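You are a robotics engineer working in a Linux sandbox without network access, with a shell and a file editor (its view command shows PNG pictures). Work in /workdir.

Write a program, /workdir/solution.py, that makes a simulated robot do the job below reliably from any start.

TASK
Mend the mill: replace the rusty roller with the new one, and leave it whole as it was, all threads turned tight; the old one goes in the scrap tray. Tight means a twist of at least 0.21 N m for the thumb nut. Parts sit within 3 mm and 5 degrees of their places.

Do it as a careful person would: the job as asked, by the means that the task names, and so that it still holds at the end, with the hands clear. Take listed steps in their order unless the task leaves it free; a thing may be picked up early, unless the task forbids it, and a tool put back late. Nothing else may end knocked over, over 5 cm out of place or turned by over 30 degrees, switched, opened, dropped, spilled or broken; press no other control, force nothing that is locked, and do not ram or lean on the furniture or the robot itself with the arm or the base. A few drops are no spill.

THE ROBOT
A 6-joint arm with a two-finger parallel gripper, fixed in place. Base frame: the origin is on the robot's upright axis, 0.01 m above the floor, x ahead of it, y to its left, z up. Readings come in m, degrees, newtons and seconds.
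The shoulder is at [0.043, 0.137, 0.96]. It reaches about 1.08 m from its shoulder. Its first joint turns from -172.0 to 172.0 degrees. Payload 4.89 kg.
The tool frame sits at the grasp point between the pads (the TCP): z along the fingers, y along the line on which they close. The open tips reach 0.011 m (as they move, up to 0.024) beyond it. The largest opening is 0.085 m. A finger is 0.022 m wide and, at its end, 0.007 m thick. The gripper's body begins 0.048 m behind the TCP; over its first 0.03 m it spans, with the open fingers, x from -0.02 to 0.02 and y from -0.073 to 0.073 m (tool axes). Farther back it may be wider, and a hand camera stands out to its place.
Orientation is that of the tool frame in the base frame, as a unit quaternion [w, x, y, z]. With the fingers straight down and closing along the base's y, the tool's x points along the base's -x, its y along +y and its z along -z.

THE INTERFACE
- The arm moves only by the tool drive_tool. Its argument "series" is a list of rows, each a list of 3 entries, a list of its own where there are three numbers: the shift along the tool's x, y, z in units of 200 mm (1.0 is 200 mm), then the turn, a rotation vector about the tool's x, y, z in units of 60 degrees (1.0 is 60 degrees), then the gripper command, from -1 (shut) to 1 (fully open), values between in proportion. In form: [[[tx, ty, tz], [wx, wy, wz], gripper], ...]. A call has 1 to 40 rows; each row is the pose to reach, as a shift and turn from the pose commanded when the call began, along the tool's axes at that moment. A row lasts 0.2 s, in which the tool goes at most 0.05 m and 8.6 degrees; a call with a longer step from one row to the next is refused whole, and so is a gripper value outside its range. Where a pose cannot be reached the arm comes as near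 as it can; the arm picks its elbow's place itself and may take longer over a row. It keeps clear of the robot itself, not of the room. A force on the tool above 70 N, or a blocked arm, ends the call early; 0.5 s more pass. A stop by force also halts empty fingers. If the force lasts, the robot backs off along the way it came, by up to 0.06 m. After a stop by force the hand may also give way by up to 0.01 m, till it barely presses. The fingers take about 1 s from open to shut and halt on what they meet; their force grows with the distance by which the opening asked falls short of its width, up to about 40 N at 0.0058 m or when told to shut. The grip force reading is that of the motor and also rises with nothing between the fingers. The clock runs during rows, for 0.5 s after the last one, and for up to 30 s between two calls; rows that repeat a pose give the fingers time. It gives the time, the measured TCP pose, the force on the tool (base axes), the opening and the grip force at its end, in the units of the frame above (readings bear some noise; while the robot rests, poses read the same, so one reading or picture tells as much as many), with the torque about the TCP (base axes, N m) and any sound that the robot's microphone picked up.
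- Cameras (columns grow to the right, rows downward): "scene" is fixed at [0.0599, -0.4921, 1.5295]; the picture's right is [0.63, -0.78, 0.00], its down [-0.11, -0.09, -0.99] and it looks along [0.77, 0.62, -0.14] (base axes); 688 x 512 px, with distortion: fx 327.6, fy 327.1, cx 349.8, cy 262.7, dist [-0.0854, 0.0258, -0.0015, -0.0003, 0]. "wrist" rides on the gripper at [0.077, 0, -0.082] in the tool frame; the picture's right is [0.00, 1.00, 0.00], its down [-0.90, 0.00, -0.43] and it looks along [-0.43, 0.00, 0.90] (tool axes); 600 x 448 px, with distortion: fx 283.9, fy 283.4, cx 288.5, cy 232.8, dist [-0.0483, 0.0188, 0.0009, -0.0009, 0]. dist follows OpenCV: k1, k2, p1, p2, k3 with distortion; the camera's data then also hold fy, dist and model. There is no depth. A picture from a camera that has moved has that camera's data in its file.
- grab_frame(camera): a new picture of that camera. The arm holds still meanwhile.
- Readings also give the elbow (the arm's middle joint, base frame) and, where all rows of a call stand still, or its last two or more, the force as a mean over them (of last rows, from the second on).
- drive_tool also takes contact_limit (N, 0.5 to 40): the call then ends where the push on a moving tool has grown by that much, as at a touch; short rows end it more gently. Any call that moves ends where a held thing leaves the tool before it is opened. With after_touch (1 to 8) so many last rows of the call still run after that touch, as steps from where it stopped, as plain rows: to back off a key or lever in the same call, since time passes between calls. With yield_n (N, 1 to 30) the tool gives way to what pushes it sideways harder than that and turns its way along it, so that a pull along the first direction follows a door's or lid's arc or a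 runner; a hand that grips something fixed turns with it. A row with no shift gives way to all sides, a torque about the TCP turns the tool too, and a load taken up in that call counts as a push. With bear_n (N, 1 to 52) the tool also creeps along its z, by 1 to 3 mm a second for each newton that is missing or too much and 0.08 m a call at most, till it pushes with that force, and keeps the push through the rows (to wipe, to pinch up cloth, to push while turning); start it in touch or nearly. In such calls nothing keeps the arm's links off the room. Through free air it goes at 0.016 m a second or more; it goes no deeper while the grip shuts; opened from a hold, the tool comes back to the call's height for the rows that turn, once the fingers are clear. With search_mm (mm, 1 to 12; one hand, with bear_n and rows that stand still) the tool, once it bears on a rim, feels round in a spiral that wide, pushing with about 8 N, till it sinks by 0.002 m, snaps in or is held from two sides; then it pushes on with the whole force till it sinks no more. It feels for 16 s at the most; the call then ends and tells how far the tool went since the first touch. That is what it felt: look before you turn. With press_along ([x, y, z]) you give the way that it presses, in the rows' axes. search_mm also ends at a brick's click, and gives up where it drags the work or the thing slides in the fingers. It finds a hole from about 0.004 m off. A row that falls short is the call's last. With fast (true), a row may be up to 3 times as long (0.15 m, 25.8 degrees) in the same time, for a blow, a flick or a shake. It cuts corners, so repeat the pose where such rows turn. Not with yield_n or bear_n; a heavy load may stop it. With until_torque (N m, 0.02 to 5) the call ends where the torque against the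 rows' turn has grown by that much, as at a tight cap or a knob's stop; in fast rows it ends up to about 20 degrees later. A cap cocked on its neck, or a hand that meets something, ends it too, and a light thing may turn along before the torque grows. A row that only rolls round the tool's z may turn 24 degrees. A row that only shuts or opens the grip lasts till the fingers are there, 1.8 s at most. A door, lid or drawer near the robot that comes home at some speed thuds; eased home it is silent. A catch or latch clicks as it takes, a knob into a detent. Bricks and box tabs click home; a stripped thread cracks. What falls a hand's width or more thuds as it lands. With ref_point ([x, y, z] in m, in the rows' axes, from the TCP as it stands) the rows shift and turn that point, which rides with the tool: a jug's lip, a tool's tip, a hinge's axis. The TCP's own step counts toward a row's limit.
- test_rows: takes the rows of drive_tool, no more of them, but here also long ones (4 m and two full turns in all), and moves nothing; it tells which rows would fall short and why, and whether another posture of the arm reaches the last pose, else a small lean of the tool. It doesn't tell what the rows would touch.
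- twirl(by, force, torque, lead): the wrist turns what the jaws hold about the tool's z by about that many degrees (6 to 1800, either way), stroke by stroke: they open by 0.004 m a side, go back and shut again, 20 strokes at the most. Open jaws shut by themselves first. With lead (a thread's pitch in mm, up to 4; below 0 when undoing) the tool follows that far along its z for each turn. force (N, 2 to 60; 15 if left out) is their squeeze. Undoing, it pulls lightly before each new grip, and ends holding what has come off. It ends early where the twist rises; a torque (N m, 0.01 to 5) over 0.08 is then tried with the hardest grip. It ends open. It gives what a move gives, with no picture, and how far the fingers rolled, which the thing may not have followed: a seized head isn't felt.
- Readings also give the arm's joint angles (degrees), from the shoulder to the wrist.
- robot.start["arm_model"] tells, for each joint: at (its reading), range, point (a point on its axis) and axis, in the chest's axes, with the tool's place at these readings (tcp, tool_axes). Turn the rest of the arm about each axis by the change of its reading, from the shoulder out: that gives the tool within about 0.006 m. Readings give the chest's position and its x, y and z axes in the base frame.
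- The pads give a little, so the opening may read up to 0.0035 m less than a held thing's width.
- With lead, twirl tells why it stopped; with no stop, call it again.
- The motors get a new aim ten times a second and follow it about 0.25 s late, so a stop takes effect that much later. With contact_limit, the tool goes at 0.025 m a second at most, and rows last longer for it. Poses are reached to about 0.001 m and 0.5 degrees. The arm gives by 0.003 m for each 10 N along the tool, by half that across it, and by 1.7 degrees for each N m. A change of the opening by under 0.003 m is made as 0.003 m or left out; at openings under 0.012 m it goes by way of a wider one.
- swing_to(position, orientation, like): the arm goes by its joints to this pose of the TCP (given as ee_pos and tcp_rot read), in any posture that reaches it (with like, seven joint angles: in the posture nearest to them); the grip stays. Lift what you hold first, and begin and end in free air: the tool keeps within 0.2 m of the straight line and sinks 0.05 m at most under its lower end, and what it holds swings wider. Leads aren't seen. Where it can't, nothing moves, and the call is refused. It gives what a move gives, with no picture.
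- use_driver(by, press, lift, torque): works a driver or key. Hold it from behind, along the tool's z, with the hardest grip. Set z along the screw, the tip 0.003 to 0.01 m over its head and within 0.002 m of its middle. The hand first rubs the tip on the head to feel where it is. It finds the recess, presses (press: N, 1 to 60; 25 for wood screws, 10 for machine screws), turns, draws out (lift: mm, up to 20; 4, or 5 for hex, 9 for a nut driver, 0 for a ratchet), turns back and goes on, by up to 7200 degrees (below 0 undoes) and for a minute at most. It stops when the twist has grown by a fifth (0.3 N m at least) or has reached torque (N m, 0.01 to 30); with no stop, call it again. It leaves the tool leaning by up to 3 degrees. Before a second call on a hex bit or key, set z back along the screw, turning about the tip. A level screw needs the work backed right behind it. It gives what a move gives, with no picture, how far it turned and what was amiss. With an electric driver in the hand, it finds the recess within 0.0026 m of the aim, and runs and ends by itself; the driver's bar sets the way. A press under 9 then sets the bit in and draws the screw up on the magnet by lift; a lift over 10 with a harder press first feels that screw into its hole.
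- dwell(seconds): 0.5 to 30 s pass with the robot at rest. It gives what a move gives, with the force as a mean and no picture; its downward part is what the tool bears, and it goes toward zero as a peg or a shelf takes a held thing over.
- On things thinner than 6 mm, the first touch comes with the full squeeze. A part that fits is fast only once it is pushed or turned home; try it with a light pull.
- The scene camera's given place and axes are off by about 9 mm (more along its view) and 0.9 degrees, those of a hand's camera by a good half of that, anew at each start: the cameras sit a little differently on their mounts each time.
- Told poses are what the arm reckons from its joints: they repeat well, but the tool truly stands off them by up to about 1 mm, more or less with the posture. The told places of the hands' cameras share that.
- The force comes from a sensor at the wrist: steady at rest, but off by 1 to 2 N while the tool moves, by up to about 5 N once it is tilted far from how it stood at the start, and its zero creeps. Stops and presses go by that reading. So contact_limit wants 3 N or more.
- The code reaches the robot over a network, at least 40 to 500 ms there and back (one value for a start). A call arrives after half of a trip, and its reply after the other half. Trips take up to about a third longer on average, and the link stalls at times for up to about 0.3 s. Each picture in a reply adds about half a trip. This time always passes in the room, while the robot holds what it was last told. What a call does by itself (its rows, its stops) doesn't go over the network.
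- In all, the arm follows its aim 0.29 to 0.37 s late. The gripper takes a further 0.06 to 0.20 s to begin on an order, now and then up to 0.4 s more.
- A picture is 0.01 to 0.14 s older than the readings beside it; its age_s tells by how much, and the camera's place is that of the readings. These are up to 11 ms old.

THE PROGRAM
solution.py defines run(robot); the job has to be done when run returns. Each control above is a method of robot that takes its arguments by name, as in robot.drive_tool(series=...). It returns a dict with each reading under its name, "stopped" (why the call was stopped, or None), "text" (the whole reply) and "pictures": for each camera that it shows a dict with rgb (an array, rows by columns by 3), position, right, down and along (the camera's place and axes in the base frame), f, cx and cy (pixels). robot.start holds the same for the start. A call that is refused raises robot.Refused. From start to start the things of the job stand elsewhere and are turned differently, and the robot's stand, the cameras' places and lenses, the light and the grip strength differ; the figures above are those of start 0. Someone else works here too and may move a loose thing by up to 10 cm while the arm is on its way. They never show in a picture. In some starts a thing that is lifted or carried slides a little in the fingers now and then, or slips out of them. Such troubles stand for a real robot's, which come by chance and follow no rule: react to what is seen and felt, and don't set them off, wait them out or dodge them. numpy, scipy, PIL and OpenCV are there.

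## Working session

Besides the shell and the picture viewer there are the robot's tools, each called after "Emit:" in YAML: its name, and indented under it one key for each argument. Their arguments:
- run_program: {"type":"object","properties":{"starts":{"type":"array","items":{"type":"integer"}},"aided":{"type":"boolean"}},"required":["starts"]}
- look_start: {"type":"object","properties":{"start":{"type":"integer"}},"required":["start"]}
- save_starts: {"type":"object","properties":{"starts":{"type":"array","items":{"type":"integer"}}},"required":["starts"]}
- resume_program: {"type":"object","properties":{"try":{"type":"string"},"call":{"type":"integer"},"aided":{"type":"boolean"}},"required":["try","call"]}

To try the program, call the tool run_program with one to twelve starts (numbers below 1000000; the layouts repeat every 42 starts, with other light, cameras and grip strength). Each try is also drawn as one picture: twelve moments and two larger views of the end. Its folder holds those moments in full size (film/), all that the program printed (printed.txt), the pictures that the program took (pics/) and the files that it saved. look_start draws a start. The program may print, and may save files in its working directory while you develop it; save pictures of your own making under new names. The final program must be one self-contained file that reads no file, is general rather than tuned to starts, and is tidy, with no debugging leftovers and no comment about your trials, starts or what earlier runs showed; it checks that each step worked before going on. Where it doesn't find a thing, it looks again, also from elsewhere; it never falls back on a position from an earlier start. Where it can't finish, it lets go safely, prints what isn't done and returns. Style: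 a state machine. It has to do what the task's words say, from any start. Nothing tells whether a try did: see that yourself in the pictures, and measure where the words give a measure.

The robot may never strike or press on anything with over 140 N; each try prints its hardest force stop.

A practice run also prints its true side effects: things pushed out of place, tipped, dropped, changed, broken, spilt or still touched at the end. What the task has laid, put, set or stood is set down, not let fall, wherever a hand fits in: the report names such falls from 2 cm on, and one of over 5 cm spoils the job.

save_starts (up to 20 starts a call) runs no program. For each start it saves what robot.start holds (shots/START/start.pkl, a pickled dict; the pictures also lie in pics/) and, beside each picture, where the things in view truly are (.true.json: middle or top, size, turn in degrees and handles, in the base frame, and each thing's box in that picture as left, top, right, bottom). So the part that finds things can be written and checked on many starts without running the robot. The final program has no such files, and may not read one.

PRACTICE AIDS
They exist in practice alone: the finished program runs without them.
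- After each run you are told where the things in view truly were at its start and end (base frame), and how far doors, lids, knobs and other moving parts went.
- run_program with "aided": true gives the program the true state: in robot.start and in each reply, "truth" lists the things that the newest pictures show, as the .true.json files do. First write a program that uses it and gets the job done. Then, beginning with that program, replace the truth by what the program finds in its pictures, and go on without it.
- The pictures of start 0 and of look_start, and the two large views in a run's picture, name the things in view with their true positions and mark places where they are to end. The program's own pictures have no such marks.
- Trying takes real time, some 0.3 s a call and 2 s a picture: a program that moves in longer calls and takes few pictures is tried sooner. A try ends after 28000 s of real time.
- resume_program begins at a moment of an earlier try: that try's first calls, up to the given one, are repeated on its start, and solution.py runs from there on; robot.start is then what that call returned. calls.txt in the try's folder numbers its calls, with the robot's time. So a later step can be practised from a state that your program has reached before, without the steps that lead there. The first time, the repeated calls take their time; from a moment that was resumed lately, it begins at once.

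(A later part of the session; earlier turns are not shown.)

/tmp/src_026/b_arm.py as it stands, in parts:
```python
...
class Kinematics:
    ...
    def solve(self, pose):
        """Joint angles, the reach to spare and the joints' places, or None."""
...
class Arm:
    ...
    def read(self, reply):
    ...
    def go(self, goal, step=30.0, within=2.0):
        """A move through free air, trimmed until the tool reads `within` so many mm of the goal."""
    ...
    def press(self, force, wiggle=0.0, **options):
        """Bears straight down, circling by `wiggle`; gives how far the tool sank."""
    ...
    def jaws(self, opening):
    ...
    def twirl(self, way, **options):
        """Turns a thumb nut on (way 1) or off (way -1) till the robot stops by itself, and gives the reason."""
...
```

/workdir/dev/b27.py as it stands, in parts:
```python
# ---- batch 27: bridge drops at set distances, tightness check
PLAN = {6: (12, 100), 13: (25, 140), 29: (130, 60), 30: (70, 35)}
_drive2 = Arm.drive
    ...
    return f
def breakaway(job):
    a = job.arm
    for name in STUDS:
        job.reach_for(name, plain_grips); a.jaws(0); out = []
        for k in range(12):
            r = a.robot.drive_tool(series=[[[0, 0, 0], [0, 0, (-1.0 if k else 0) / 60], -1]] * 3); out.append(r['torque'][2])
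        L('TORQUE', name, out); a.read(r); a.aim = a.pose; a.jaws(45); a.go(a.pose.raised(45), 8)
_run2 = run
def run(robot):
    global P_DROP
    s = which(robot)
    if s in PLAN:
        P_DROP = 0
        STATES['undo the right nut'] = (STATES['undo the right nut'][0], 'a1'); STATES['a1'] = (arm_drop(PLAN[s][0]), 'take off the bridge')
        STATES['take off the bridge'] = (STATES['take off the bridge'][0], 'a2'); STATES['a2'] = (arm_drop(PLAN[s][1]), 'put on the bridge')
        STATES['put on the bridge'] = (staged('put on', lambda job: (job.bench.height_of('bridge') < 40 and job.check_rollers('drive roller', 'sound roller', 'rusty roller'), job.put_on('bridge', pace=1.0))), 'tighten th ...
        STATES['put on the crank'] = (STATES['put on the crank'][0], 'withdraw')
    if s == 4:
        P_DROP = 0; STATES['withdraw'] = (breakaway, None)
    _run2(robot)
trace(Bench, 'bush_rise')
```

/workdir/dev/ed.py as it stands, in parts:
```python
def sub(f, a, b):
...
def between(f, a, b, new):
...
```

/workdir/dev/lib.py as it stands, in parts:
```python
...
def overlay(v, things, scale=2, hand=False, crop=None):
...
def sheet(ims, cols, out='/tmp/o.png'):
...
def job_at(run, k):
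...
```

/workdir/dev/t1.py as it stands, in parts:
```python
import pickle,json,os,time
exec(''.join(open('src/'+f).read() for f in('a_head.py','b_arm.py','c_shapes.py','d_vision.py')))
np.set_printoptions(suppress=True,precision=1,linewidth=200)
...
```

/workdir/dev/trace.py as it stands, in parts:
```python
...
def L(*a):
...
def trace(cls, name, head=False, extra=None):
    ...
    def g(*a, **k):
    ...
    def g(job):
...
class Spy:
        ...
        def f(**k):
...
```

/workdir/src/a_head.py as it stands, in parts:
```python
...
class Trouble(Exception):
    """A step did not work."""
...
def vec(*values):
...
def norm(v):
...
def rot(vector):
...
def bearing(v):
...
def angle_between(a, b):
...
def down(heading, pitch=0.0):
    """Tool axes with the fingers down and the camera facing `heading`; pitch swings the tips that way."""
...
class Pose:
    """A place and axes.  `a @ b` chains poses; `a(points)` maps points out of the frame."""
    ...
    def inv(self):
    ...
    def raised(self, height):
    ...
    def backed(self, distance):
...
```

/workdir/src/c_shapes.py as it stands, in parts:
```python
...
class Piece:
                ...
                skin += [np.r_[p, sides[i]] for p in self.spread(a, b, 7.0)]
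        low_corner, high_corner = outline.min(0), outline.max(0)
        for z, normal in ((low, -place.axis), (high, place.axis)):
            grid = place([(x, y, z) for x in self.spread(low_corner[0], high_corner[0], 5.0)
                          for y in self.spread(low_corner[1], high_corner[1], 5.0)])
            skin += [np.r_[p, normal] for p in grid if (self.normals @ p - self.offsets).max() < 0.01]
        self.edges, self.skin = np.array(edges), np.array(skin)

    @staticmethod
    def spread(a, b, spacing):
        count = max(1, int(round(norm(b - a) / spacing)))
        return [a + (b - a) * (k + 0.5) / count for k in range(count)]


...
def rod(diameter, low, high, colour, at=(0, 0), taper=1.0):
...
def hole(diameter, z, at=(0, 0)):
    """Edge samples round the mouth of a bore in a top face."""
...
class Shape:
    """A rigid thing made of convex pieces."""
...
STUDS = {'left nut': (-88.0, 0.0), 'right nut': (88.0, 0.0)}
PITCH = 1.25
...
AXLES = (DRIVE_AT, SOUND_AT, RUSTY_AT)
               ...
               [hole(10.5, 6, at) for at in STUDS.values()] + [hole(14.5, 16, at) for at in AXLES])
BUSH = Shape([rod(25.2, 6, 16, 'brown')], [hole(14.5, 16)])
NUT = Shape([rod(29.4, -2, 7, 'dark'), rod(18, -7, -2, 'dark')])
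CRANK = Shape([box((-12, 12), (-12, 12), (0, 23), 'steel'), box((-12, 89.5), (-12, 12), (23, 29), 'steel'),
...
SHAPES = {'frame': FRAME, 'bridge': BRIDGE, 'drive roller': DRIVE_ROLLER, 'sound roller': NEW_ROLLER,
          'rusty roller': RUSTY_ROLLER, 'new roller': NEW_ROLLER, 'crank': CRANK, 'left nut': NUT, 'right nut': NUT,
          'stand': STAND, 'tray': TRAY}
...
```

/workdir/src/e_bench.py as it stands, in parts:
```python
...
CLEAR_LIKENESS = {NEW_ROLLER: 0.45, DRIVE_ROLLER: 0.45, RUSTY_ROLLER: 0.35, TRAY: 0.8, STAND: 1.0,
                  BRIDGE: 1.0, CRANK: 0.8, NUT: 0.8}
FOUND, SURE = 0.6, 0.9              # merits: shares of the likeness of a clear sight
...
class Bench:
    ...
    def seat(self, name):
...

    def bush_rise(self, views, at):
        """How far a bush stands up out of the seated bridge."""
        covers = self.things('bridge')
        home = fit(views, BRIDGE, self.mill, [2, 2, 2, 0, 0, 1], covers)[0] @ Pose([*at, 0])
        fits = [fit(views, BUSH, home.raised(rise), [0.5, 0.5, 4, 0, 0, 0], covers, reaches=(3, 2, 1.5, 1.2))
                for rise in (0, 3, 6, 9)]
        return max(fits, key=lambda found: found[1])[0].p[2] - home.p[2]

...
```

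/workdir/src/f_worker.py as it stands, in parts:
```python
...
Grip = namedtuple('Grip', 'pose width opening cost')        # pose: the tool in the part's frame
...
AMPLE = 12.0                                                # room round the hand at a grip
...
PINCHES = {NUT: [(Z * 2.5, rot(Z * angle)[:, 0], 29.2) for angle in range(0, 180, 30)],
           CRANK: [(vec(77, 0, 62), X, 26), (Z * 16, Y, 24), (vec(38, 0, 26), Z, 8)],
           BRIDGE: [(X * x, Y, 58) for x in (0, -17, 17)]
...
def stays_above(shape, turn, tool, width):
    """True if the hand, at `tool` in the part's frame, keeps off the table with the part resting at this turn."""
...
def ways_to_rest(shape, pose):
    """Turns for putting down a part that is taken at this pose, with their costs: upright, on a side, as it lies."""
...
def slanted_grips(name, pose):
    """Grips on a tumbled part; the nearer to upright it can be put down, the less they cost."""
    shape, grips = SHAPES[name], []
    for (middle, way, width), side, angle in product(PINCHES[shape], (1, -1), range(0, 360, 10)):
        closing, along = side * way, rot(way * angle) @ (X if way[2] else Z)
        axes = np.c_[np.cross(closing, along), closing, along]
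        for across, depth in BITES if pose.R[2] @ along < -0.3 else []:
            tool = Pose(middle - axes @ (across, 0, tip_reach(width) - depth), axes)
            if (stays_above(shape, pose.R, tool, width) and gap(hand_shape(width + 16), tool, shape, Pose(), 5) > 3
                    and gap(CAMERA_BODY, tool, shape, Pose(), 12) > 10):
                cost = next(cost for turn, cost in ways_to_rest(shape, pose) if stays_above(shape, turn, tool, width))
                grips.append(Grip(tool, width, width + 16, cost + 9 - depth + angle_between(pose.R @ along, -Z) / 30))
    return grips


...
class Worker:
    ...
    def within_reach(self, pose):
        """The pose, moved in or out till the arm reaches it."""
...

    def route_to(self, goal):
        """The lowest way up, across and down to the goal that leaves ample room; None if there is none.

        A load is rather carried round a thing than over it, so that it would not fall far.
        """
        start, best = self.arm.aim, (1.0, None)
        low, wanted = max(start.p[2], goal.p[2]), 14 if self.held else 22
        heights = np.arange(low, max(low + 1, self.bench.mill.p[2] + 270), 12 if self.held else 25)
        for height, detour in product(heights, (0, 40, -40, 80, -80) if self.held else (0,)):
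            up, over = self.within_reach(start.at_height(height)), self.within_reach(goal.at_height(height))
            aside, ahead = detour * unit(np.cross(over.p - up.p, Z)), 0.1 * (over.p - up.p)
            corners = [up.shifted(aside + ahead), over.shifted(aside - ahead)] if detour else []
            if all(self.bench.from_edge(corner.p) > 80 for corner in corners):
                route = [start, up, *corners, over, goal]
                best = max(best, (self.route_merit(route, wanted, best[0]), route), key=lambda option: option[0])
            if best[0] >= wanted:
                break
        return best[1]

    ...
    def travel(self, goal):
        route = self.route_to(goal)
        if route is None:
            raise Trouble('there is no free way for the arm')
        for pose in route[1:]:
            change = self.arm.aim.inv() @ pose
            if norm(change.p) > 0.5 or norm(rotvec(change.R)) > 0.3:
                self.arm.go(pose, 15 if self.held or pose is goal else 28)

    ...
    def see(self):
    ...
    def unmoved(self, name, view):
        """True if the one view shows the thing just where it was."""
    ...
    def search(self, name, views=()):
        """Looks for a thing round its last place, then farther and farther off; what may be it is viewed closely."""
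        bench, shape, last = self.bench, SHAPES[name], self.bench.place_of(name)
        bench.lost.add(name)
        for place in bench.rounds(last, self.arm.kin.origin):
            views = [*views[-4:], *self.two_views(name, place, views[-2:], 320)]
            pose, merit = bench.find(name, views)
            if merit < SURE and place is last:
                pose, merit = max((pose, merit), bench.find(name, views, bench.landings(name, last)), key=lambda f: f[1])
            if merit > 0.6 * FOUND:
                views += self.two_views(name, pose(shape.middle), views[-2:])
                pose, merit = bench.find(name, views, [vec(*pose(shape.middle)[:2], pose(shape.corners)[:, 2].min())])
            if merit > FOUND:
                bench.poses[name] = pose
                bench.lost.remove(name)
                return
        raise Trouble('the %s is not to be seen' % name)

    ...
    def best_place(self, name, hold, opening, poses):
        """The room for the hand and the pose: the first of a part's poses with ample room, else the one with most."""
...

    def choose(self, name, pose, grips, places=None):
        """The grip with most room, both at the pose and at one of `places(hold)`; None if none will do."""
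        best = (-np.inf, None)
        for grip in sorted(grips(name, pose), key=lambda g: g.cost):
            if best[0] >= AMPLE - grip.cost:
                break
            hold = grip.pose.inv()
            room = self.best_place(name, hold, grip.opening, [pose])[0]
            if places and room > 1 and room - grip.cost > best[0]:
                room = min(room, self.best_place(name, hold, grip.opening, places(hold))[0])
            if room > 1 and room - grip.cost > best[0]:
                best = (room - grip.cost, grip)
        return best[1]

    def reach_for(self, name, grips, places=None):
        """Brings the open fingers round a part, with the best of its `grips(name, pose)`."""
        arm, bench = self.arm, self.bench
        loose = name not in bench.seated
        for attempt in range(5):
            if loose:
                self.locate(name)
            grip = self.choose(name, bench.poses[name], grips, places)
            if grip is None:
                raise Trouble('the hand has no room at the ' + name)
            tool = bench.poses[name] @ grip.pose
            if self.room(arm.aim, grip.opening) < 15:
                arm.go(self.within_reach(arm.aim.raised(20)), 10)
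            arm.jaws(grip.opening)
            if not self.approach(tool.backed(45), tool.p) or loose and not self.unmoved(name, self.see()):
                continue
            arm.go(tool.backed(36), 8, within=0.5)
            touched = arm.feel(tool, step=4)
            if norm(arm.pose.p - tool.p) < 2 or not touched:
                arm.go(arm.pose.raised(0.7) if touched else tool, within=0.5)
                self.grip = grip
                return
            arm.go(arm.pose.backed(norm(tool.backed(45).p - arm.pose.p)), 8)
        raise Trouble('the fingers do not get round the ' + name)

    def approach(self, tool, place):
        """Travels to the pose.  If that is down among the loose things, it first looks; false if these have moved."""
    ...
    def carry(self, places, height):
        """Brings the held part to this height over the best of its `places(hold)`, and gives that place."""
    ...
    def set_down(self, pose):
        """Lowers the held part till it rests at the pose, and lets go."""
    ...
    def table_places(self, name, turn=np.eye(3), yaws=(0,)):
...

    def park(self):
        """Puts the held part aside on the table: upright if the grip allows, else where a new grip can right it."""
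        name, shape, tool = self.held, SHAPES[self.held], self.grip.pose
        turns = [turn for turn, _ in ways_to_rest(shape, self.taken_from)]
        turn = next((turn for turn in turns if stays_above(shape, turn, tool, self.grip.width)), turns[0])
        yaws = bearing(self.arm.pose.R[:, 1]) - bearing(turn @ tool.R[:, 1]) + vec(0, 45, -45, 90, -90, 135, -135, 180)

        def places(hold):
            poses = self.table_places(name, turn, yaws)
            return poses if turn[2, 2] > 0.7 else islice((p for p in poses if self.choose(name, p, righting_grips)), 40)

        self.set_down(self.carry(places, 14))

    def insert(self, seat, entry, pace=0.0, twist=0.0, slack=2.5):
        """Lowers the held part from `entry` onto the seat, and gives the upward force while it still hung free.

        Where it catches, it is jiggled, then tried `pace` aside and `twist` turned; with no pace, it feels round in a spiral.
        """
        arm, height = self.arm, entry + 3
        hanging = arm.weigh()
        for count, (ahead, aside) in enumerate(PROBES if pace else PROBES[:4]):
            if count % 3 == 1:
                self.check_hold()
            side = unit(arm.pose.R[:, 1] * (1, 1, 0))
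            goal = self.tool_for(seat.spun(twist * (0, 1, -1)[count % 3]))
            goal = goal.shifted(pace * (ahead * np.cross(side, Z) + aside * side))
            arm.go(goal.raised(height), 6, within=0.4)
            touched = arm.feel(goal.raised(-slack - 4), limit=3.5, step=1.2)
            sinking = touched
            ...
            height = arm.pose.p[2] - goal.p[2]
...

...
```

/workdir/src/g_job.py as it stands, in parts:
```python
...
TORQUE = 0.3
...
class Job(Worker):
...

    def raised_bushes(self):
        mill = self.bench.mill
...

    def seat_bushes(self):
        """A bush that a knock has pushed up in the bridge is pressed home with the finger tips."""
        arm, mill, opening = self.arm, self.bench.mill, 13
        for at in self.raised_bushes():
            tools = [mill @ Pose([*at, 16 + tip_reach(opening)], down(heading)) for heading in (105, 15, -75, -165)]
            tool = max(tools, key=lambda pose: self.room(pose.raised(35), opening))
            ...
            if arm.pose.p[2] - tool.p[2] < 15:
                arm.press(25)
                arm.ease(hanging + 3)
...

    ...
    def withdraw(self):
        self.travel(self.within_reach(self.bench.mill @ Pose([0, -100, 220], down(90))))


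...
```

```bash
cd /workdir && cat > /tmp/e9.py <<'EOF'
exec(open('/workdir/dev/ed.py').read())
sub('e_bench.py', "CRANK: 0.8, NUT: 0.8}", "CRANK: 0.72, NUT: 0.7}")
sub('f_worker.py', "            if merit > FOUND:\n                bench.poses[name] = pose\n", "            if merit > (FOUND if place is last else 0.85 * FOUND):\n                bench.poses[name] = pose\n")
sub('f_worker.py', """            if not self.approach(tool.backed(45), tool.p) or loose and not self.unmoved(name, self.see()):
                continue
""", """            if not self.approach(tool.backed(45), tool.p):
                continue
            if loose and attempt < 2 and not self.unmoved(name, self.see()):
                continue
""")
sub('f_worker.py', "CRANK: [(vec(77, 0, 62), X, 26), (Z * 16, Y, 24), (vec(38, 0, 26), Z, 8)],", """CRANK: [(vec(77, 0, 62), rot(Z * angle)[:, 0], 26) for angle in (0, 45, -45, 90)]
           + [(Z * 16, Y, 24), (vec(38, 0, 26), Z, 8)],""")
sub('f_worker.py', """                cost = next(cost for turn, cost in ways_to_rest(shape, pose) if stays_above(shape, turn, tool, width))
                grips.append(Grip(tool, width, width + 16, cost + 9 - depth + angle_between(pose.R @ along, -Z) / 30))
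""", """                turn, cost = next(way for way in ways_to_rest(shape, pose) if stays_above(shape, way[0], tool, width))
                slant = max(angle_between(pose.R @ along, -Z), angle_between(turn @ along, -Z))
                grips.append(Grip(tool, width, width + 16, cost + 9 - depth + slant / 30))
""")
between('f_worker.py', "    def choose(self", "    def reach_for", '''    def choose(self, name, pose, grips, places=None, least=1.0):
        """The grip with most room, both at the pose and at one of `places(hold)`; None if none has the least room."""
        best = (-np.inf, None)
        for grip in sorted(grips(name, pose), key=lambda g: g.cost):
            if best[0] >= AMPLE - grip.cost:
                break
            hold, needed = grip.pose.inv(), max(least, best[0] + grip.cost)
            room = self.best_place(name, hold, grip.opening, [pose])[0]
            if places and room > needed:
                room = min(room, self.best_place(name, hold, grip.opening, places(hold))[0])
            if room > needed:
                best = (room - grip.cost, grip)
        return best[1]

''')
between('f_worker.py', "    def park(self)", "    def insert(", '''    def parking_places(self, hold):
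        """Poses on the table for the held part: upright if the grip allows, else where a new grip can right it."""
        name, shape, grip = self.held, SHAPES[self.held], self.grip
        for turn, _ in ways_to_rest(shape, self.taken_from):
            if grip.pose.tilt > 179 or stays_above(shape, turn, grip.pose, grip.width):
                yaw = bearing(self.arm.pose.R[:, 1]) - bearing(turn @ grip.pose.R[:, 1])
                poses = self.table_places(name, turn, yaw + vec(0, 45, -45, 90, -90, 135, -135, 180))
                if Pose(R=turn).tilt > 45:
                    roomy = (pose for pose in poses if self.best_place(name, hold, grip.opening, [pose])[0] > 4)
                    poses = list(islice((pose for pose in roomy if self.choose(name, pose, righting_grips, least=7)), 8))
                if poses:
                    return poses
        return []

    def park(self):
        self.set_down(self.carry(self.parking_places, 14))

''')
sub('f_worker.py', "    def route_to(self, goal):", "    def route_to(self, goal, start=None):")
sub('f_worker.py', "start, best = self.arm.aim, (1.0, None)", "start, best = start or self.arm.aim, (1.0, None)")
sub('f_worker.py', """        route = self.route_to(goal)
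        if route is None:
            raise Trouble('there is no free way for the arm')
        for pose in route[1:]:
""", """        \"\"\"Moves to the goal; if there is no direct way, the hand is first turned in the open air.\"\"\"
        routes = [self.route_to(goal)]
        if None in routes:
            midway = self.within_reach(Pose(self.bench.mill(OPEN_AIR), goal.R))
            routes = [self.route_to(midway), self.route_to(goal, midway)]
        if None in routes:
            raise Trouble('there is no free way for the arm')
        for pose in sum(routes, [])[1:]:
""")
sub('f_worker.py', "AMPLE = ", "OPEN_AIR = vec(0, -100, 220)                                # in the mill frame\nAMPLE = ")
sub('g_job.py', "Pose([0, -100, 220], down(90))", "Pose(OPEN_AIR, down(90))")
between('e_bench.py', "    def bush_rise", "    @staticmethod", "")
sub('c_shapes.py', "BUSH = Shape([rod(25.2, 6, 16, 'brown')], [hole(14.5, 16)])\n", "")
between('g_job.py', "    def raised_bushes", "            tools = [mill", '''    def seat_bushes(self):
        """The bushes only stick in the bridge, and a knock can push them up: the finger tips press them home."""
        arm, mill, opening = self.arm, self.bench.mill, 14
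        for at in AXLES:
''')
sub('g_job.py', "arm.press(25)", "arm.press(22)")
EOF
python /tmp/e9.py; timeout 500 python dev/t5.py | grep -E 'upright|place'
python - <<'EOF'
s = open('/workdir/dev/b27.py').read()
i, k = s.index('def breakaway'), s.index('_run2 = run')
s = s[:i] + '''def series(job):
    a = job.arm
    def yaw(name):
        c = job.bench.seat(name).p
        return [t['yaw'] for cam in ('wrist',) for t in a.robot.grab_frame(camera=cam).get('truth', []) if t['name'] == 'thumb nut' and norm(np.array(t['centre']) * 1000 - c) < 15]
    for name in STUDS:
        job.reach_for(name, plain_grips); out = [yaw(name)]
        if name == 'right nut': a.robot.twirl(by=-150, force=25, lead=-PITCH); out.append(yaw(name))
        for t in (0.1, 0.15, 0.21, 0.25, 0.3, 0.3, 0.35, 0.4, 0.5, 0.6, 0.8, 1.1):
            r = a.robot.twirl(by=360, force=25, lead=PITCH, torque=t)
            out.append((t, yaw(name), 'T' if 'rose to the torque' in r['text'] else r['stopped'], 'crack' in r['text'] or ''))
        L('TORQUE', name, out); a.read(r); a.aim = a.pose; a.jaws(45); a.go(a.pose.raised(45), 8)
''' + s[k:]
s = s.replace("STATES['withdraw'] = (breakaway, None)", "STATES['undo the left nut'] = (series, None)").replace("13: (25, 140), ", "")
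open('/workdir/dev/b27.py', 'w').write(s.replace("trace(Bench, 'bush_rise')", "trace(Arm, 'press')"))
EOF
./mk.sh "dev/which.py dev/inject.py dev/slips.py dev/b27.py"
```

```text
 place room 12.0 1.3s route True
 place room 7.448129128102892 2.4s route True
 place room 12.0 0.1s route True
 upright
 place room 12.0 4.5s route True
 place room 5.095999755900152 0.4s route True
 upright
 place room 12.0 6.8s route True
 place room 12.0 0.2s route True
 upright
2101 solution.py
```

Emit:
run_program:
  starts: [11,16,12,17,4,6,29,30,28,23]
  aided: true

```text
start 11: the program ran to its end; ended at 2313 s after 773 calls; force stops 0; side effects: none; picture: runs/029_start11/film.png
truly, at the start (base frame, m): drive roller middle [0.654, 0.603, 0.828], turned -30.0 degrees; roller middle [0.606, 0.603, 0.817], turned -45.0 degrees; roller middle [0.832, 0.524, 0.802], turned 123.0 degrees; bridge plate middle [0.642, 0.591, 0.869], turned -45.0 degrees; bronze bush middle [0.654, 0.603, 0.874], turned -45.0 degrees; bronze bush middle [0.606, 0.603, 0.874], turned -45.0 degrees; bronze bush middle [0.654, 0.555, 0.874], turned -45.0 degrees; mill crank middle [0.634, 0.567, 0.923], turned -120.0 degrees; thumb nut middle [0.58, 0.653, 0.882], turned -45.0 degrees; thumb nut middle [0.704, 0.528, 0.882], turned -45.0 degrees; rusty roller middle [0.654, 0.555, 0.817], turned -45.0 degrees; scrap tray top [0.882, 0.313, 0.738], turned -44.0 degrees
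truly, at the end (base frame, m): drive roller middle [0.654, 0.603, 0.828], turned -30.0 degrees; roller middle [0.606, 0.603, 0.817], turned -45.0 degrees; roller middle [0.654, 0.554, 0.817], turned -165.0 degrees; bridge plate middle [0.642, 0.591, 0.869], turned -45.0 degrees; bronze bush middle [0.606, 0.603, 0.876], turned -45.0 degrees; bronze bush middle [0.654, 0.555, 0.876], turned -45.0 degrees; mill crank middle [0.634, 0.568, 0.923], turned -120.0 degrees; thumb nut middle [0.58, 0.653, 0.882], turned 140.0 degrees; thumb nut middle [0.704, 0.528, 0.882], turned -95.0 degrees; rusty roller middle [0.869, 0.329, 0.763], turned -62.0 degrees; scrap tray top [0.882, 0.313, 0.738], turned -44.0 degrees
Trouble in "take off the bridge": dropped
Trouble in "tighten the left nut": dropped

start 16: the program ran to its end; ended at 1381 s after 484 calls; force stops 0; side effects: none; picture: runs/029_start16/film.png
truly, at the start (base frame, m): drive roller middle [0.18, 0.783, 0.835], turned 11.0 degrees; roller middle [0.144, 0.751, 0.825], turned -4.0 degrees; roller middle [0.362, 0.808, 0.81], turned 176.0 degrees; bridge plate middle [0.179, 0.766, 0.877], turned -4.0 degrees; bronze bush middle [0.144, 0.751, 0.882], turned -4.0 degrees; bronze bush middle [0.212, 0.747, 0.882], turned -4.0 degrees; mill crank middle [0.188, 0.743, 0.931], turned -79.0 degrees; thumb nut middle [0.091, 0.772, 0.89], turned -4.0 degrees; thumb nut middle [0.267, 0.76, 0.89], turned -4.0 degrees; rusty roller middle [0.212, 0.747, 0.825], turned -4.0 degrees; scrap tray top [0.545, 0.785, 0.746], turned 23.0 degrees
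truly, at the end (base frame, m): drive roller middle [0.18, 0.783, 0.835], turned 11.0 degrees; roller middle [0.144, 0.751, 0.825], turned -4.0 degrees; roller middle [0.437, 0.84, 0.766], turned 160.0 degrees; bridge plate middle [-0.208, 0.694, 0.748], turned -164.0 degrees; bronze bush middle [-0.203, 0.679, 0.754], turned -164.0 degrees; bronze bush middle [-0.179, 0.721, 0.753], turned -163.0 degrees; bronze bush middle [-0.245, 0.702, 0.753], turned -164.0 degrees; mill crank middle [0.003, 0.828, 0.772], turned -123.0 degrees; thumb nut middle [-0.098, 0.815, 0.749], turned 134.0 degrees; thumb nut middle [0.247, 0.892, 0.749], turned 147.0 degrees; rusty roller middle [0.539, 0.787, 0.771], turned -153.0 degrees; scrap tray top [0.546, 0.785, 0.746], turned 23.0 degrees
Trouble in "take off the bridge": dropped
Trouble in "fit the new roller": dropped
Trouble in "fit the new roller": the hand has no room at the new roller
Trouble in "fit the new roller": the hand has no room at the new roller
Trouble in "fit the new roller": the hand has no room at the new roller
Not done: fit the new roller; put on the bridge; tighten the left nut; tighten the right nut; seat the bushes; put on the crank; check the tray; withdraw

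start 12: the program ran to its end; ended at 2118 s after 847 calls; force stops 0; side effects: none; picture: runs/029_start12/film.png
truly, at the start (base frame, m): drive roller middle [0.5, 0.559, 0.835], turned -26.0 degrees; roller middle [0.452, 0.556, 0.824], turned -41.0 degrees; roller middle [0.577, 0.402, 0.809], turned 38.0 degrees; bridge plate middle [0.489, 0.546, 0.876], turned -41.0 degrees; bronze bush middle [0.452, 0.556, 0.881], turned -41.0 degrees; bronze bush middle [0.503, 0.511, 0.881], turned -41.0 degrees; mill crank middle [0.482, 0.523, 0.93], turned -116.0 degrees; thumb nut middle [0.423, 0.605, 0.889], turned -41.0 degrees; thumb nut middle [0.555, 0.488, 0.889], turned -41.0 degrees; rusty roller middle [0.503, 0.511, 0.824], turned -41.0 degrees; scrap tray top [0.764, 0.347, 0.745], turned -26.0 degrees
truly, at the end (base frame, m): drive roller middle [0.5, 0.559, 0.835], turned -26.0 degrees; roller middle [0.452, 0.556, 0.824], turned -41.0 degrees; roller middle [0.504, 0.511, 0.824], turned 110.0 degrees; bridge plate middle [0.489, 0.546, 0.876], turned -42.0 degrees; bronze bush middle [0.453, 0.556, 0.881], turned -42.0 degrees; bronze bush middle [0.504, 0.511, 0.881], turned -41.0 degrees; mill crank middle [0.482, 0.523, 0.93], turned -116.0 degrees; thumb nut middle [0.423, 0.605, 0.889], turned 116.0 degrees; thumb nut middle [0.555, 0.488, 0.889], turned 171.0 degrees; rusty roller middle [0.76, 0.33, 0.77], turned 150.0 degrees; scrap tray top [0.764, 0.347, 0.745], turned -26.0 degrees
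Trouble in "tighten the left nut": dropped
Trouble in "tighten the left nut": the fingers did not shut on the left nut
Trouble in "put on the crank": dropped

start 17: the program ran to its end; ended at 1047 s after 337 calls; force stops 0; side effects: none; picture: runs/029_start17/film.png
truly, at the start (base frame, m): drive roller middle [0.561, 0.518, 0.837], turned -30.0 degrees; roller middle [0.513, 0.518, 0.826], turned -45.0 degrees; roller middle [0.59, 0.35, 0.811], turned 52.0 degrees; bridge plate middle [0.549, 0.506, 0.878], turned -45.0 degrees; bronze bush middle [0.561, 0.518, 0.883], turned -45.0 degrees; bronze bush middle [0.513, 0.518, 0.883], turned -45.0 degrees; bronze bush middle [0.561, 0.47, 0.883], turned -45.0 degrees; mill crank middle [0.541, 0.483, 0.932], turned -120.0 degrees; thumb nut middle [0.486, 0.568, 0.891], turned -45.0 degrees; thumb nut middle [0.612, 0.444, 0.891], turned -45.0 degrees; rusty roller middle [0.561, 0.47, 0.826], turned -45.0 degrees; scrap tray top [0.873, 0.248, 0.747], turned -72.0 degrees
truly, at the end (base frame, m): drive roller middle [0.561, 0.518, 0.837], turned -29.0 degrees; roller middle [0.513, 0.518, 0.826], turned -45.0 degrees; roller middle [0.59, 0.35, 0.811], turned 52.0 degrees; bridge plate middle [0.64, 0.599, 0.749], turned -44.0 degrees; bronze bush middle [0.652, 0.611, 0.755], turned -44.0 degrees; bronze bush middle [0.604, 0.611, 0.754], turned -44.0 degrees; bronze bush middle [0.652, 0.563, 0.754], turned -44.0 degrees; mill crank middle [0.861, 0.698, 0.756], turned -112.0 degrees; thumb nut middle [0.47, 0.682, 0.75], turned 108.0 degrees; thumb nut middle [0.726, 0.429, 0.75], turned 91.0 degrees; rusty roller middle [0.86, 0.238, 0.772], turned 110.0 degrees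; scrap tray top [0.873, 0.248, 0.747], turned -72.0 degrees
Trouble in "take off the crank": dropped
Trouble in "draw the rusty roller": dropped
Trouble in "gather the parts": there is no free way for the arm
Trouble in "gather the parts": there is no free way for the arm
Trouble in "gather the parts": there is no free way for the arm
Trouble in "gather the parts": there is no free way for the arm
While letting go: there is no free way for the arm
Not done: gather the parts; fit the new roller; put on the bridge; tighten the left nut; tighten the right nut; seat the bushes; put on the crank; check the tray; withdraw

start 4: the program ran to its end; ended at 667 s after 141 calls; force stops 0; side effects: none; picture: runs/029_start4/film.png
truly, at the start (base frame, m): drive roller middle [0.474, -0.624, 0.83], turned -161.0 degrees; roller middle [0.505, -0.588, 0.819], turned -176.0 degrees; roller middle [0.275, -0.526, 0.804], turned -177.0 degrees; bridge plate middle [0.473, -0.607, 0.871], turned -176.0 degrees; bronze bush middle [0.474, -0.624, 0.876], turned -176.0 degrees; bronze bush middle [0.505, -0.588, 0.876], turned -176.0 degrees; bronze bush middle [0.438, -0.592, 0.876], turned -176.0 degrees; mill crank middle [0.461, -0.585, 0.925], turned 109.0 degrees; thumb nut middle [0.56, -0.601, 0.884], turned -176.0 degrees; thumb nut middle [0.385, -0.613, 0.884], turned -176.0 degrees; rusty roller middle [0.438, -0.592, 0.819], turned -176.0 degrees; scrap tray top [0.114, -0.715, 0.74], turned -155.0 degrees
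truly, at the end (base frame, m): drive roller middle [0.474, -0.624, 0.83], turned -161.0 degrees; roller middle [0.505, -0.588, 0.819], turned -176.0 degrees; roller middle [0.275, -0.526, 0.804], turned -177.0 degrees; bridge plate middle [0.473, -0.607, 0.871], turned -176.0 degrees; bronze bush middle [0.474, -0.624, 0.876], turned -176.0 degrees; bronze bush middle [0.505, -0.588, 0.876], turned -176.0 degrees; bronze bush middle [0.438, -0.592, 0.876], turned -176.0 degrees; mill crank middle [0.442, -0.739, 0.766], turned 19.0 degrees; thumb nut middle [0.56, -0.601, 0.884], turned 153.0 degrees; thumb nut middle [0.385, -0.613, 0.884], turned 147.0 degrees; rusty roller middle [0.438, -0.592, 0.819], turned -176.0 degrees; scrap tray top [0.114, -0.715, 0.74], turned -155.0 degrees; scrap tray middle [0.114, -0.715, 0.751], turned -155.0 degrees

start 6: the program ran to its end; ended at 1549 s after 506 calls; force stops 0; side effects: mill nut on the floor; picture: runs/029_start6/film.png
truly, at the start (base frame, m): drive roller middle [0.195, 0.8, 0.841], turned 9.0 degrees; roller middle [0.158, 0.77, 0.83], turned -6.0 degrees; roller middle [0.453, 0.866, 0.815], turned -22.0 degrees; bridge plate middle [0.193, 0.783, 0.882], turned -6.0 degrees; mill crank middle [0.201, 0.76, 0.936], turned -81.0 degrees; thumb nut middle [0.106, 0.793, 0.895], turned -6.0 degrees; rusty roller middle [0.225, 0.762, 0.83], turned -6.0 degrees; scrap tray top [0.564, 0.686, 0.751], turned 8.0 degrees
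truly, at the end (base frame, m): drive roller middle [0.195, 0.8, 0.841], turned 9.0 degrees; roller middle [0.157, 0.77, 0.83], turned -6.0 degrees; roller middle [0.453, 0.866, 0.815], turned -22.0 degrees; bridge plate middle [0.194, 0.783, 0.882], turned -7.0 degrees; bronze bush middle [0.195, 0.8, 0.888], turned -6.0 degrees; bronze bush middle [0.157, 0.77, 0.894], turned -6.0 degrees; bronze bush middle [0.225, 0.762, 0.893], turned -5.0 degrees; mill crank middle [-0.01, 0.893, 0.778], turned -3.0 degrees; thumb nut middle [0.378, 0.812, 0.754], turned 52.0 degrees; rusty roller middle [0.225, 0.762, 0.83], turned -7.0 degrees; scrap tray top [0.564, 0.686, 0.751], turned 8.0 degrees
Trouble in "take off the bridge": dropped
Trouble in "put on the bridge": dropped
Trouble in "tighten the left nut": there is no place to look from
Trouble in "tighten the left nut": the left nut is not to be seen
Trouble in "tighten the left nut": the left nut is not to be seen
Trouble in "tighten the left nut": the hand has no room at the left nut
Not done: tighten the left nut; tighten the right nut; seat the bushes; put on the crank; withdraw

start 29: the program ran to its end; ended at 2343 s after 728 calls; force stops 0; side effects: none; picture: runs/029_start29/film.png
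truly, at the start (base frame, m): drive roller middle [0.623, 0.547, 0.829], turned -23.0 degrees; roller middle [0.575, 0.541, 0.818], turned -38.0 degrees; roller middle [0.815, 0.51, 0.803], turned 165.0 degrees; bridge plate middle [0.612, 0.533, 0.87], turned -38.0 degrees; bronze bush middle [0.575, 0.541, 0.875], turned -38.0 degrees; bronze bush middle [0.629, 0.499, 0.875], turned -38.0 degrees; mill crank middle [0.607, 0.509, 0.924], turned -113.0 degrees; thumb nut middle [0.543, 0.587, 0.883], turned -38.0 degrees; thumb nut middle [0.682, 0.479, 0.883], turned -38.0 degrees; rusty roller middle [0.629, 0.499, 0.818], turned -38.0 degrees; scrap tray top [0.9, 0.383, 0.739], turned -30.0 degrees
truly, at the end (base frame, m): drive roller middle [0.623, 0.546, 0.829], turned -23.0 degrees; roller middle [0.575, 0.541, 0.818], turned -38.0 degrees; roller middle [0.815, 0.51, 0.803], turned 165.0 degrees; bridge plate middle [0.613, 0.532, 0.87], turned -38.0 degrees; bronze bush middle [0.623, 0.546, 0.875], turned -38.0 degrees; bronze bush middle [0.576, 0.541, 0.875], turned -38.0 degrees; bronze bush middle [0.629, 0.499, 0.875], turned -39.0 degrees; mill crank middle [0.607, 0.509, 0.924], turned -113.0 degrees; thumb nut middle [0.543, 0.587, 0.883], turned 73.0 degrees; thumb nut middle [0.682, 0.479, 0.883], turned 95.0 degrees; rusty roller middle [0.629, 0.499, 0.818], turned -38.0 degrees; scrap tray top [0.9, 0.383, 0.739], turned -30.0 degrees
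Trouble in "take off the bridge": dropped
Trouble in "put on the bridge": dropped
Trouble in "put on the bridge": the bridge is not to be seen
Trouble in "put on the bridge": the bridge is not to be seen

start 30: the program ran to its end; ended at 1251 s after 361 calls; force stops 0; side effects: none; picture: runs/029_start30/film.png
truly, at the start (base frame, m): drive roller middle [0.083, 0.707, 0.837], turned 9.0 degrees; roller middle [0.046, 0.676, 0.826], turned -6.0 degrees; roller middle [0.259, 0.759, 0.811], turned -170.0 degrees; bridge plate middle [0.081, 0.69, 0.878], turned -6.0 degrees; bronze bush middle [0.083, 0.707, 0.883], turned -6.0 degrees; bronze bush middle [0.046, 0.676, 0.883], turned -6.0 degrees; bronze bush middle [0.113, 0.669, 0.883], turned -6.0 degrees; mill crank middle [0.089, 0.666, 0.932], turned -81.0 degrees; thumb nut middle [-0.006, 0.699, 0.891], turned -6.0 degrees; thumb nut middle [0.169, 0.681, 0.891], turned -6.0 degrees; rusty roller middle [0.113, 0.669, 0.826], turned -6.0 degrees; scrap tray top [0.461, 0.716, 0.747], turned -11.0 degrees
truly, at the end (base frame, m): drive roller middle [0.083, 0.707, 0.837], turned 9.0 degrees; roller middle [0.046, 0.677, 0.826], turned -6.0 degrees; roller middle [0.259, 0.759, 0.811], turned -170.0 degrees; bridge plate middle [0.064, 0.591, 0.765], turned -12.0 degrees; bronze bush middle [0.066, 0.6, 0.78], turned -13.0 degrees; bronze bush middle [0.027, 0.582, 0.759], turned -12.0 degrees; bronze bush middle [0.093, 0.567, 0.76], turned -15.0 degrees; mill crank middle [0.094, 0.82, 0.773], turned -170.0 degrees; thumb nut middle [-0.09, 0.779, 0.75], turned 148.0 degrees; thumb nut middle [0.347, 0.733, 0.75], turned 133.0 degrees; rusty roller middle [0.113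, 0.669, 0.826], turned -6.0 degrees; scrap tray top [0.461, 0.716, 0.747], turned -11.0 degrees
Trouble in "take off the bridge": dropped
Trouble in "put on the bridge": dropped
Trouble in "put on the bridge": the hand has no room at the bridge
Trouble in "put on the bridge": the hand has no room at the bridge
Trouble in "put on the bridge": the hand has no room at the bridge
Not done: put on the bridge; tighten the left nut; tighten the right nut; seat the bushes; put on the crank; withdraw

start 28: the program ran to its end; ended at 2206 s after 758 calls; force stops 0; side effects: none; picture: runs/029_start28/film.png
truly, at the start (base frame, m): drive roller middle [0.622, 0.541, 0.837], turned -24.0 degrees; roller middle [0.574, 0.536, 0.827], turned -39.0 degrees; roller middle [0.68, 0.356, 0.812], turned 3.0 degrees; bridge plate middle [0.611, 0.528, 0.879], turned -39.0 degrees; bronze bush middle [0.622, 0.541, 0.884], turned -39.0 degrees; bronze bush middle [0.574, 0.536, 0.884], turned -39.0 degrees; bronze bush middle [0.627, 0.493, 0.884], turned -39.0 degrees; mill crank middle [0.605, 0.504, 0.933], turned -114.0 degrees; thumb nut middle [0.543, 0.583, 0.892], turned -39.0 degrees; thumb nut middle [0.679, 0.472, 0.892], turned -39.0 degrees; rusty roller middle [0.627, 0.493, 0.827], turned -39.0 degrees; scrap tray top [0.935, 0.253, 0.748], turned -39.0 degrees
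truly, at the end (base frame, m): drive roller middle [0.622, 0.541, 0.838], turned -24.0 degrees; roller middle [0.574, 0.536, 0.827], turned -39.0 degrees; roller middle [0.627, 0.493, 0.827], turned 49.0 degrees; bridge plate middle [0.611, 0.528, 0.879], turned -39.0 degrees; bronze bush middle [0.622, 0.54, 0.884], turned -39.0 degrees; bronze bush middle [0.574, 0.536, 0.884], turned -39.0 degrees; bronze bush middle [0.627, 0.493, 0.884], turned -39.0 degrees; mill crank middle [0.605, 0.503, 0.932], turned -114.0 degrees; thumb nut middle [0.543, 0.583, 0.892], turned -177.0 degrees; thumb nut middle [0.679, 0.472, 0.892], turned 51.0 degrees; rusty roller middle [0.924, 0.239, 0.772], turned 140.0 degrees; scrap tray top [0.935, 0.253, 0.748], turned -39.0 degrees
Trouble in "undo the left nut": dropped
Trouble in "scrap the rusty roller": dropped
Trouble in "put on the bridge": dropped

start 23: the program ran to its end; ended at 2192 s after 810 calls; force stops 0; side effects: none; picture: runs/029_start23/film.png
truly, at the start (base frame, m): drive roller middle [0.238, 0.702, 0.84], turned 10.0 degrees; roller middle [0.201, 0.671, 0.829], turned -5.0 degrees; roller middle [0.382, 0.573, 0.814], turned -100.0 degrees; bridge plate middle [0.236, 0.685, 0.881], turned -5.0 degrees; bronze bush middle [0.238, 0.702, 0.886], turned -5.0 degrees; bronze bush middle [0.201, 0.671, 0.886], turned -5.0 degrees; bronze bush middle [0.268, 0.664, 0.886], turned -5.0 degrees; mill crank middle [0.244, 0.661, 0.935], turned -80.0 degrees; thumb nut middle [0.148, 0.693, 0.894], turned -5.0 degrees; thumb nut middle [0.324, 0.676, 0.894], turned -5.0 degrees; rusty roller middle [0.268, 0.664, 0.829], turned -5.0 degrees; scrap tray top [0.589, 0.672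, 0.75], turned 34.0 degrees
truly, at the end (base frame, m): drive roller middle [0.238, 0.702, 0.84], turned 10.0 degrees; roller middle [0.201, 0.671, 0.829], turned -5.0 degrees; roller middle [0.268, 0.665, 0.829], turned 24.0 degrees; bridge plate middle [0.236, 0.685, 0.881], turned -5.0 degrees; bronze bush middle [0.238, 0.702, 0.886], turned -5.0 degrees; bronze bush middle [0.201, 0.671, 0.886], turned -5.0 degrees; bronze bush middle [0.268, 0.665, 0.886], turned -5.0 degrees; mill crank middle [0.245, 0.661, 0.935], turned -80.0 degrees; thumb nut middle [0.148, 0.693, 0.894], turned 165.0 degrees; thumb nut middle [0.324, 0.676, 0.894], turned 5.0 degrees; rusty roller middle [0.584, 0.664, 0.775], turned 32.0 degrees; scrap tray top [0.589, 0.672, 0.75], turned 34.0 degrees
Trouble in "undo the left nut": dropped
Trouble in "undo the right nut": dropped
Trouble in "take off the bridge": dropped
```

```bash
cd /workdir
W=700 ./lg '029_start4' 'TORQUE' | sed "s/, ''//g"; for s in 11 23; do W=100 ./lg 029_start$s . | sed -n '/seat the bushes/,/put on the crank/p' | grep -E 'touch|press' | cut -d' ' -f3- | paste - - ; done
```

```text
# 029_start4
104 p15 TORQUE left nut [[-176.0], (0.1, [-177.0], 'T'), (0.15, [180.0], 'T'), (0.21, [178.0], 'T'), (0.25, [179.0], 'T'), (0.3, [174.0], 'T'), (0.3, [173.0], 'T'), (0.35, [170.0], 'T'), (0.4, [165.0], 'T'), (0.5, [161.0], 'T'), (0.6, [159.0], 'T'), (0.8, [155.0], 'it turns too hard, or the strokes slip, at about 0.70 N m'), (1.1, [152.0], 'it turns too hard, or the strokes slip, at about 0.69 N m')]
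139 p15 TORQUE right nut [[-176.0], [-26.0], (0.1, [178.0], 'T'), (0.15, [176.0], 'T'), (0.21, [176.0], 'T'), (0.25, [172.0], 'T'), (0.3, [171.0], 'T'), (0.3, [168.0], 'T'), (0.35, [165.0], 'T'), (0.4, [163.0], 'T'), (0.5, [161.0], 'T'), (0.6, [155.0], None), (0.8, [151.0], None), (1.1, [147.0], None)]
touch [-0.5 16.7 40.7] y-74.9 t0.1 short 3.7 F [-0.3 -0.1 1.5]	press 22 -> 0.50 
touch [-34.4 -17.1 42.3] y-165.0 t0.3 short 5.2 F [0.2 -1.2 0.9]	press 22 -> 0.80 
touch [34.7 -16.8 42.1] y-75.1 t0.1 short 5.1 F [0. -0.1 0.6]	press 22 -> 0.70 
touch [-0.3 17.3 40.3] y-75.2 t0.4 short 3.2 F [1. -0.3 1.8]	press 22 -> 0.20 
touch [-34.2 -17. 40.2] y-165.0 t0.4 short 3.1 F [1.5 -0.7 1.6]	press 22 -> 0.20 
touch [34.4 -17.1 40.3] y-75.0 t0.1 short 3.2 F [1.3 -0.4 1.8]	press 22 -> 0.10 
```

```bash
cd /workdir
for s in 28 29; do W=100 ./lg 029_start$s . | sed -n '/seat the bushes/,/put on the crank/p' | grep -E 'touch|press' | cut -d' ' -f3- | paste - - | sed -E 's/.*short ([0-9.]+).*-> /\1>/' | tr '\n' ' '; done; echo; W=110 ./lg 029_start17 . | grep -B5 -m1 'no free way'; W=110 ./lg 029_start29 'TRUE|find bridge|!!' | sed -n '6,12p'; cat > /tmp/v.py <<'EOF'
exec(open('/workdir/dev/lib.py').read())
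ims = []
for run, name in (('029_start16', 'new roller'), ('029_start17', 'crank'), ('029_start30', 'bridge')):
    k = max(int(f[-7:-4]) for f in glob.glob('runs/%s/v*.pkl' % run)); j, v = job_at(run, k); b = j.bench; p = b.poses[name]
    print(run, (b.mill.inv() @ p).p, round(p.tilt), {n: round(float(x)) for n, x in j.arm.kin.solve(v.tool).items() if n != 'chain'}, j.room(v.tool, 85))
    ims.append(cv2.resize(overlay(v, [(SHAPES[name], p)], 1), None, fx=.7, fy=.7))
sheet(ims, 3)
EOF
python /tmp/v.py
```

```text
4.1>1.30  3.7>0.30  3.8>0.50  4.8>1.80  4.1>0.80  4.8>1.60  
326 p55 choose crank [-258.7 121.1 -121.4] y-157.4 t89.6 . -> grip(h-90 l-60 o42) 
326 p55 choose crank [-218.7 141.1 -121.4] y-157.4 t89.6 . -> grip(h-90 l-60 o42) 
326 p55 choose crank [-281.1 141.2 -121.4] y-112.4 t89.6 . -> None 
326 p55 choose crank [-301.1 101.2 -121.4] y-112.4 t89.6 . -> grip(h-90 l-60 o42) 
326 p55 choose crank [-198.7 141.1 -121.4] y-157.4 t89.6 . -> grip(h-90 l-60 o42) 
326 p55 !! Trouble('there is no free way for the arm')
213 p37 find bridge [2] -> ([-223.8 -98.3 -129.3] y159.2 t0.0 1.03) (28s cpu)
218 p39 find bridge [4] [1] -> ([-223.7 -98.3 -129.3] y159.2 t0.0 1.03) (11s cpu)
252 p46 !! Slipped('dropped')
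253 p46 TRUE bridge (array([-89.9, -63.9, -48.4]), 53)
259 p48 find bridge [2] -> ([223.8 378.1 -119.3] y55.3 t0.0 0.42) (44s cpu)
259 p48 find bridge [2] [17] -> ([-83.9 -45. -2.6] y148.2 t90.0 0.09) (53s cpu)
263 p50 find bridge [4] [1] -> ([224.8 379.6 -119.3] y-124.6 t0.0 0.12) (12s cpu)
029_start16 [ 258.78   25.59 -115.83] 86 {'swing': 55, 'lift': 25, 'nod': 93, 'bend': 90, 'roll': 128, 'spare': 24, 'length': 793} 30.0Traceback (most recent call last):
  File "/tmp/v.py", line 4, in <module>
    k = max(int(f[-7:-4]) for f in glob.glob('runs/%s/v*.pkl' % run)); j, v = job_at(run, k); b = j.bench; p = b.poses[name]
                                                                                                               ~~~~~~~^^^^^^
KeyError: 'crank'
```

View /tmp/o.png

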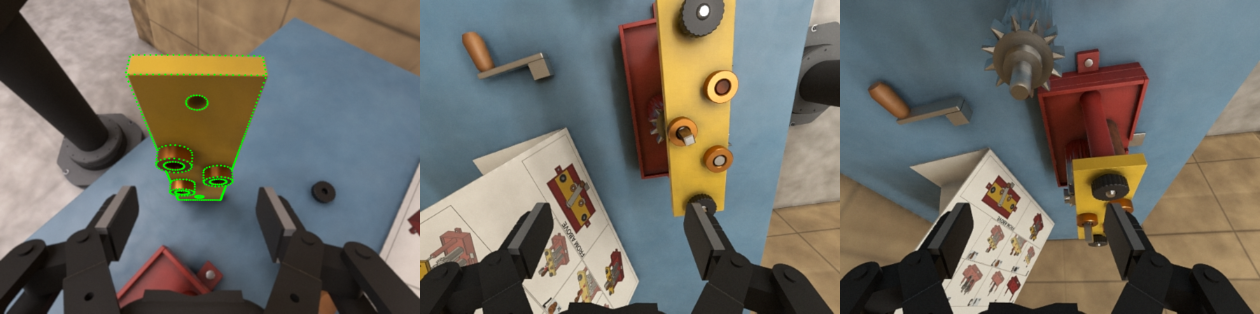

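```bash
cd /workdir && W=130 ./lg 029_start17 . | grep -v 'choose crank \[-' | sed -n '/gather/,$p' | sed -n '7,20p' | grep -v choose; cat > /tmp/v.py <<'EOF'
exec(open('/workdir/dev/lib.py').read())
ims = []
for run, name in (('029_start16', 'new roller'), ('029_start17', 'crank'), ('029_start30', 'bridge')):
    k = max(int(f[-7:-4]) for f in glob.glob('runs/%s/v*.pkl' % run)); j, v = job_at(run, k); b = j.bench; p = b.poses.get(name) or v.tool @ v.hold
    print(run, (b.mill.inv() @ p).p, round(p.tilt), {n: round(float(x)) for n, x in j.arm.kin.solve(v.tool).items() if n != 'chain'}, j.room(v.tool, 85))
    ims.append(cv2.resize(overlay(v, [(SHAPES[name], p)], 1), None, fx=.7, fy=.7))
sheet(ims, 3)
EOF
python /tmp/v.py
```

```text
305 p52 merit crank 2 [36.9 377.7 -123.4] y-67.8 t89.6 0.76
310 p53 all_as_known . [845.3 693.1 775.] -> True 
312 p54 merit crank 1 [37.2 376.9 -121.4] y-67.2 t89.6 0.94
312 p54 unmoved crank . -> True 
325 p55 sight crank False shift [0.5 0.4 -0.4] turn [0.3 0.2 -0.7] merit 0.92 w8.1
326 p55 !! Trouble('there is no free way for the arm')
326 p55 > recover .
328 p56 sight crank True shift [0. 0. 0.] turn [0. 0. 0.] merit 0.92 w8.1
328 p56 ! recover Trouble('there is no free way for the arm')
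328 p56 > recover .
329 p57 sight crank True shift [0. 0. 0.] turn [0. 0. 0.] merit 0.92 w8.1
329 p57 ! recover Trouble('there is no free way for the arm')
329 p57 > recover .
029_start16 [ 258.78   25.59 -115.83] 86 {'swing': 55, 'lift': 25, 'nod': 93, 'bend': 90, 'roll': 128, 'spare': 24, 'length': 793} 30.0
029_start17 [ 36.39 377.9  -78.68] 90 {'swing': 27, 'lift': 7, 'nod': 148, 'bend': 60, 'roll': 151, 'spare': 15, 'length': 802} 30.0
029_start30 [  -6.75  -99.19 -113.55] 36 {'swing': 75, 'lift': 77, 'nod': 140, 'bend': 88, 'roll': -8, 'spare': 379, 'length': 438} 30.0
```

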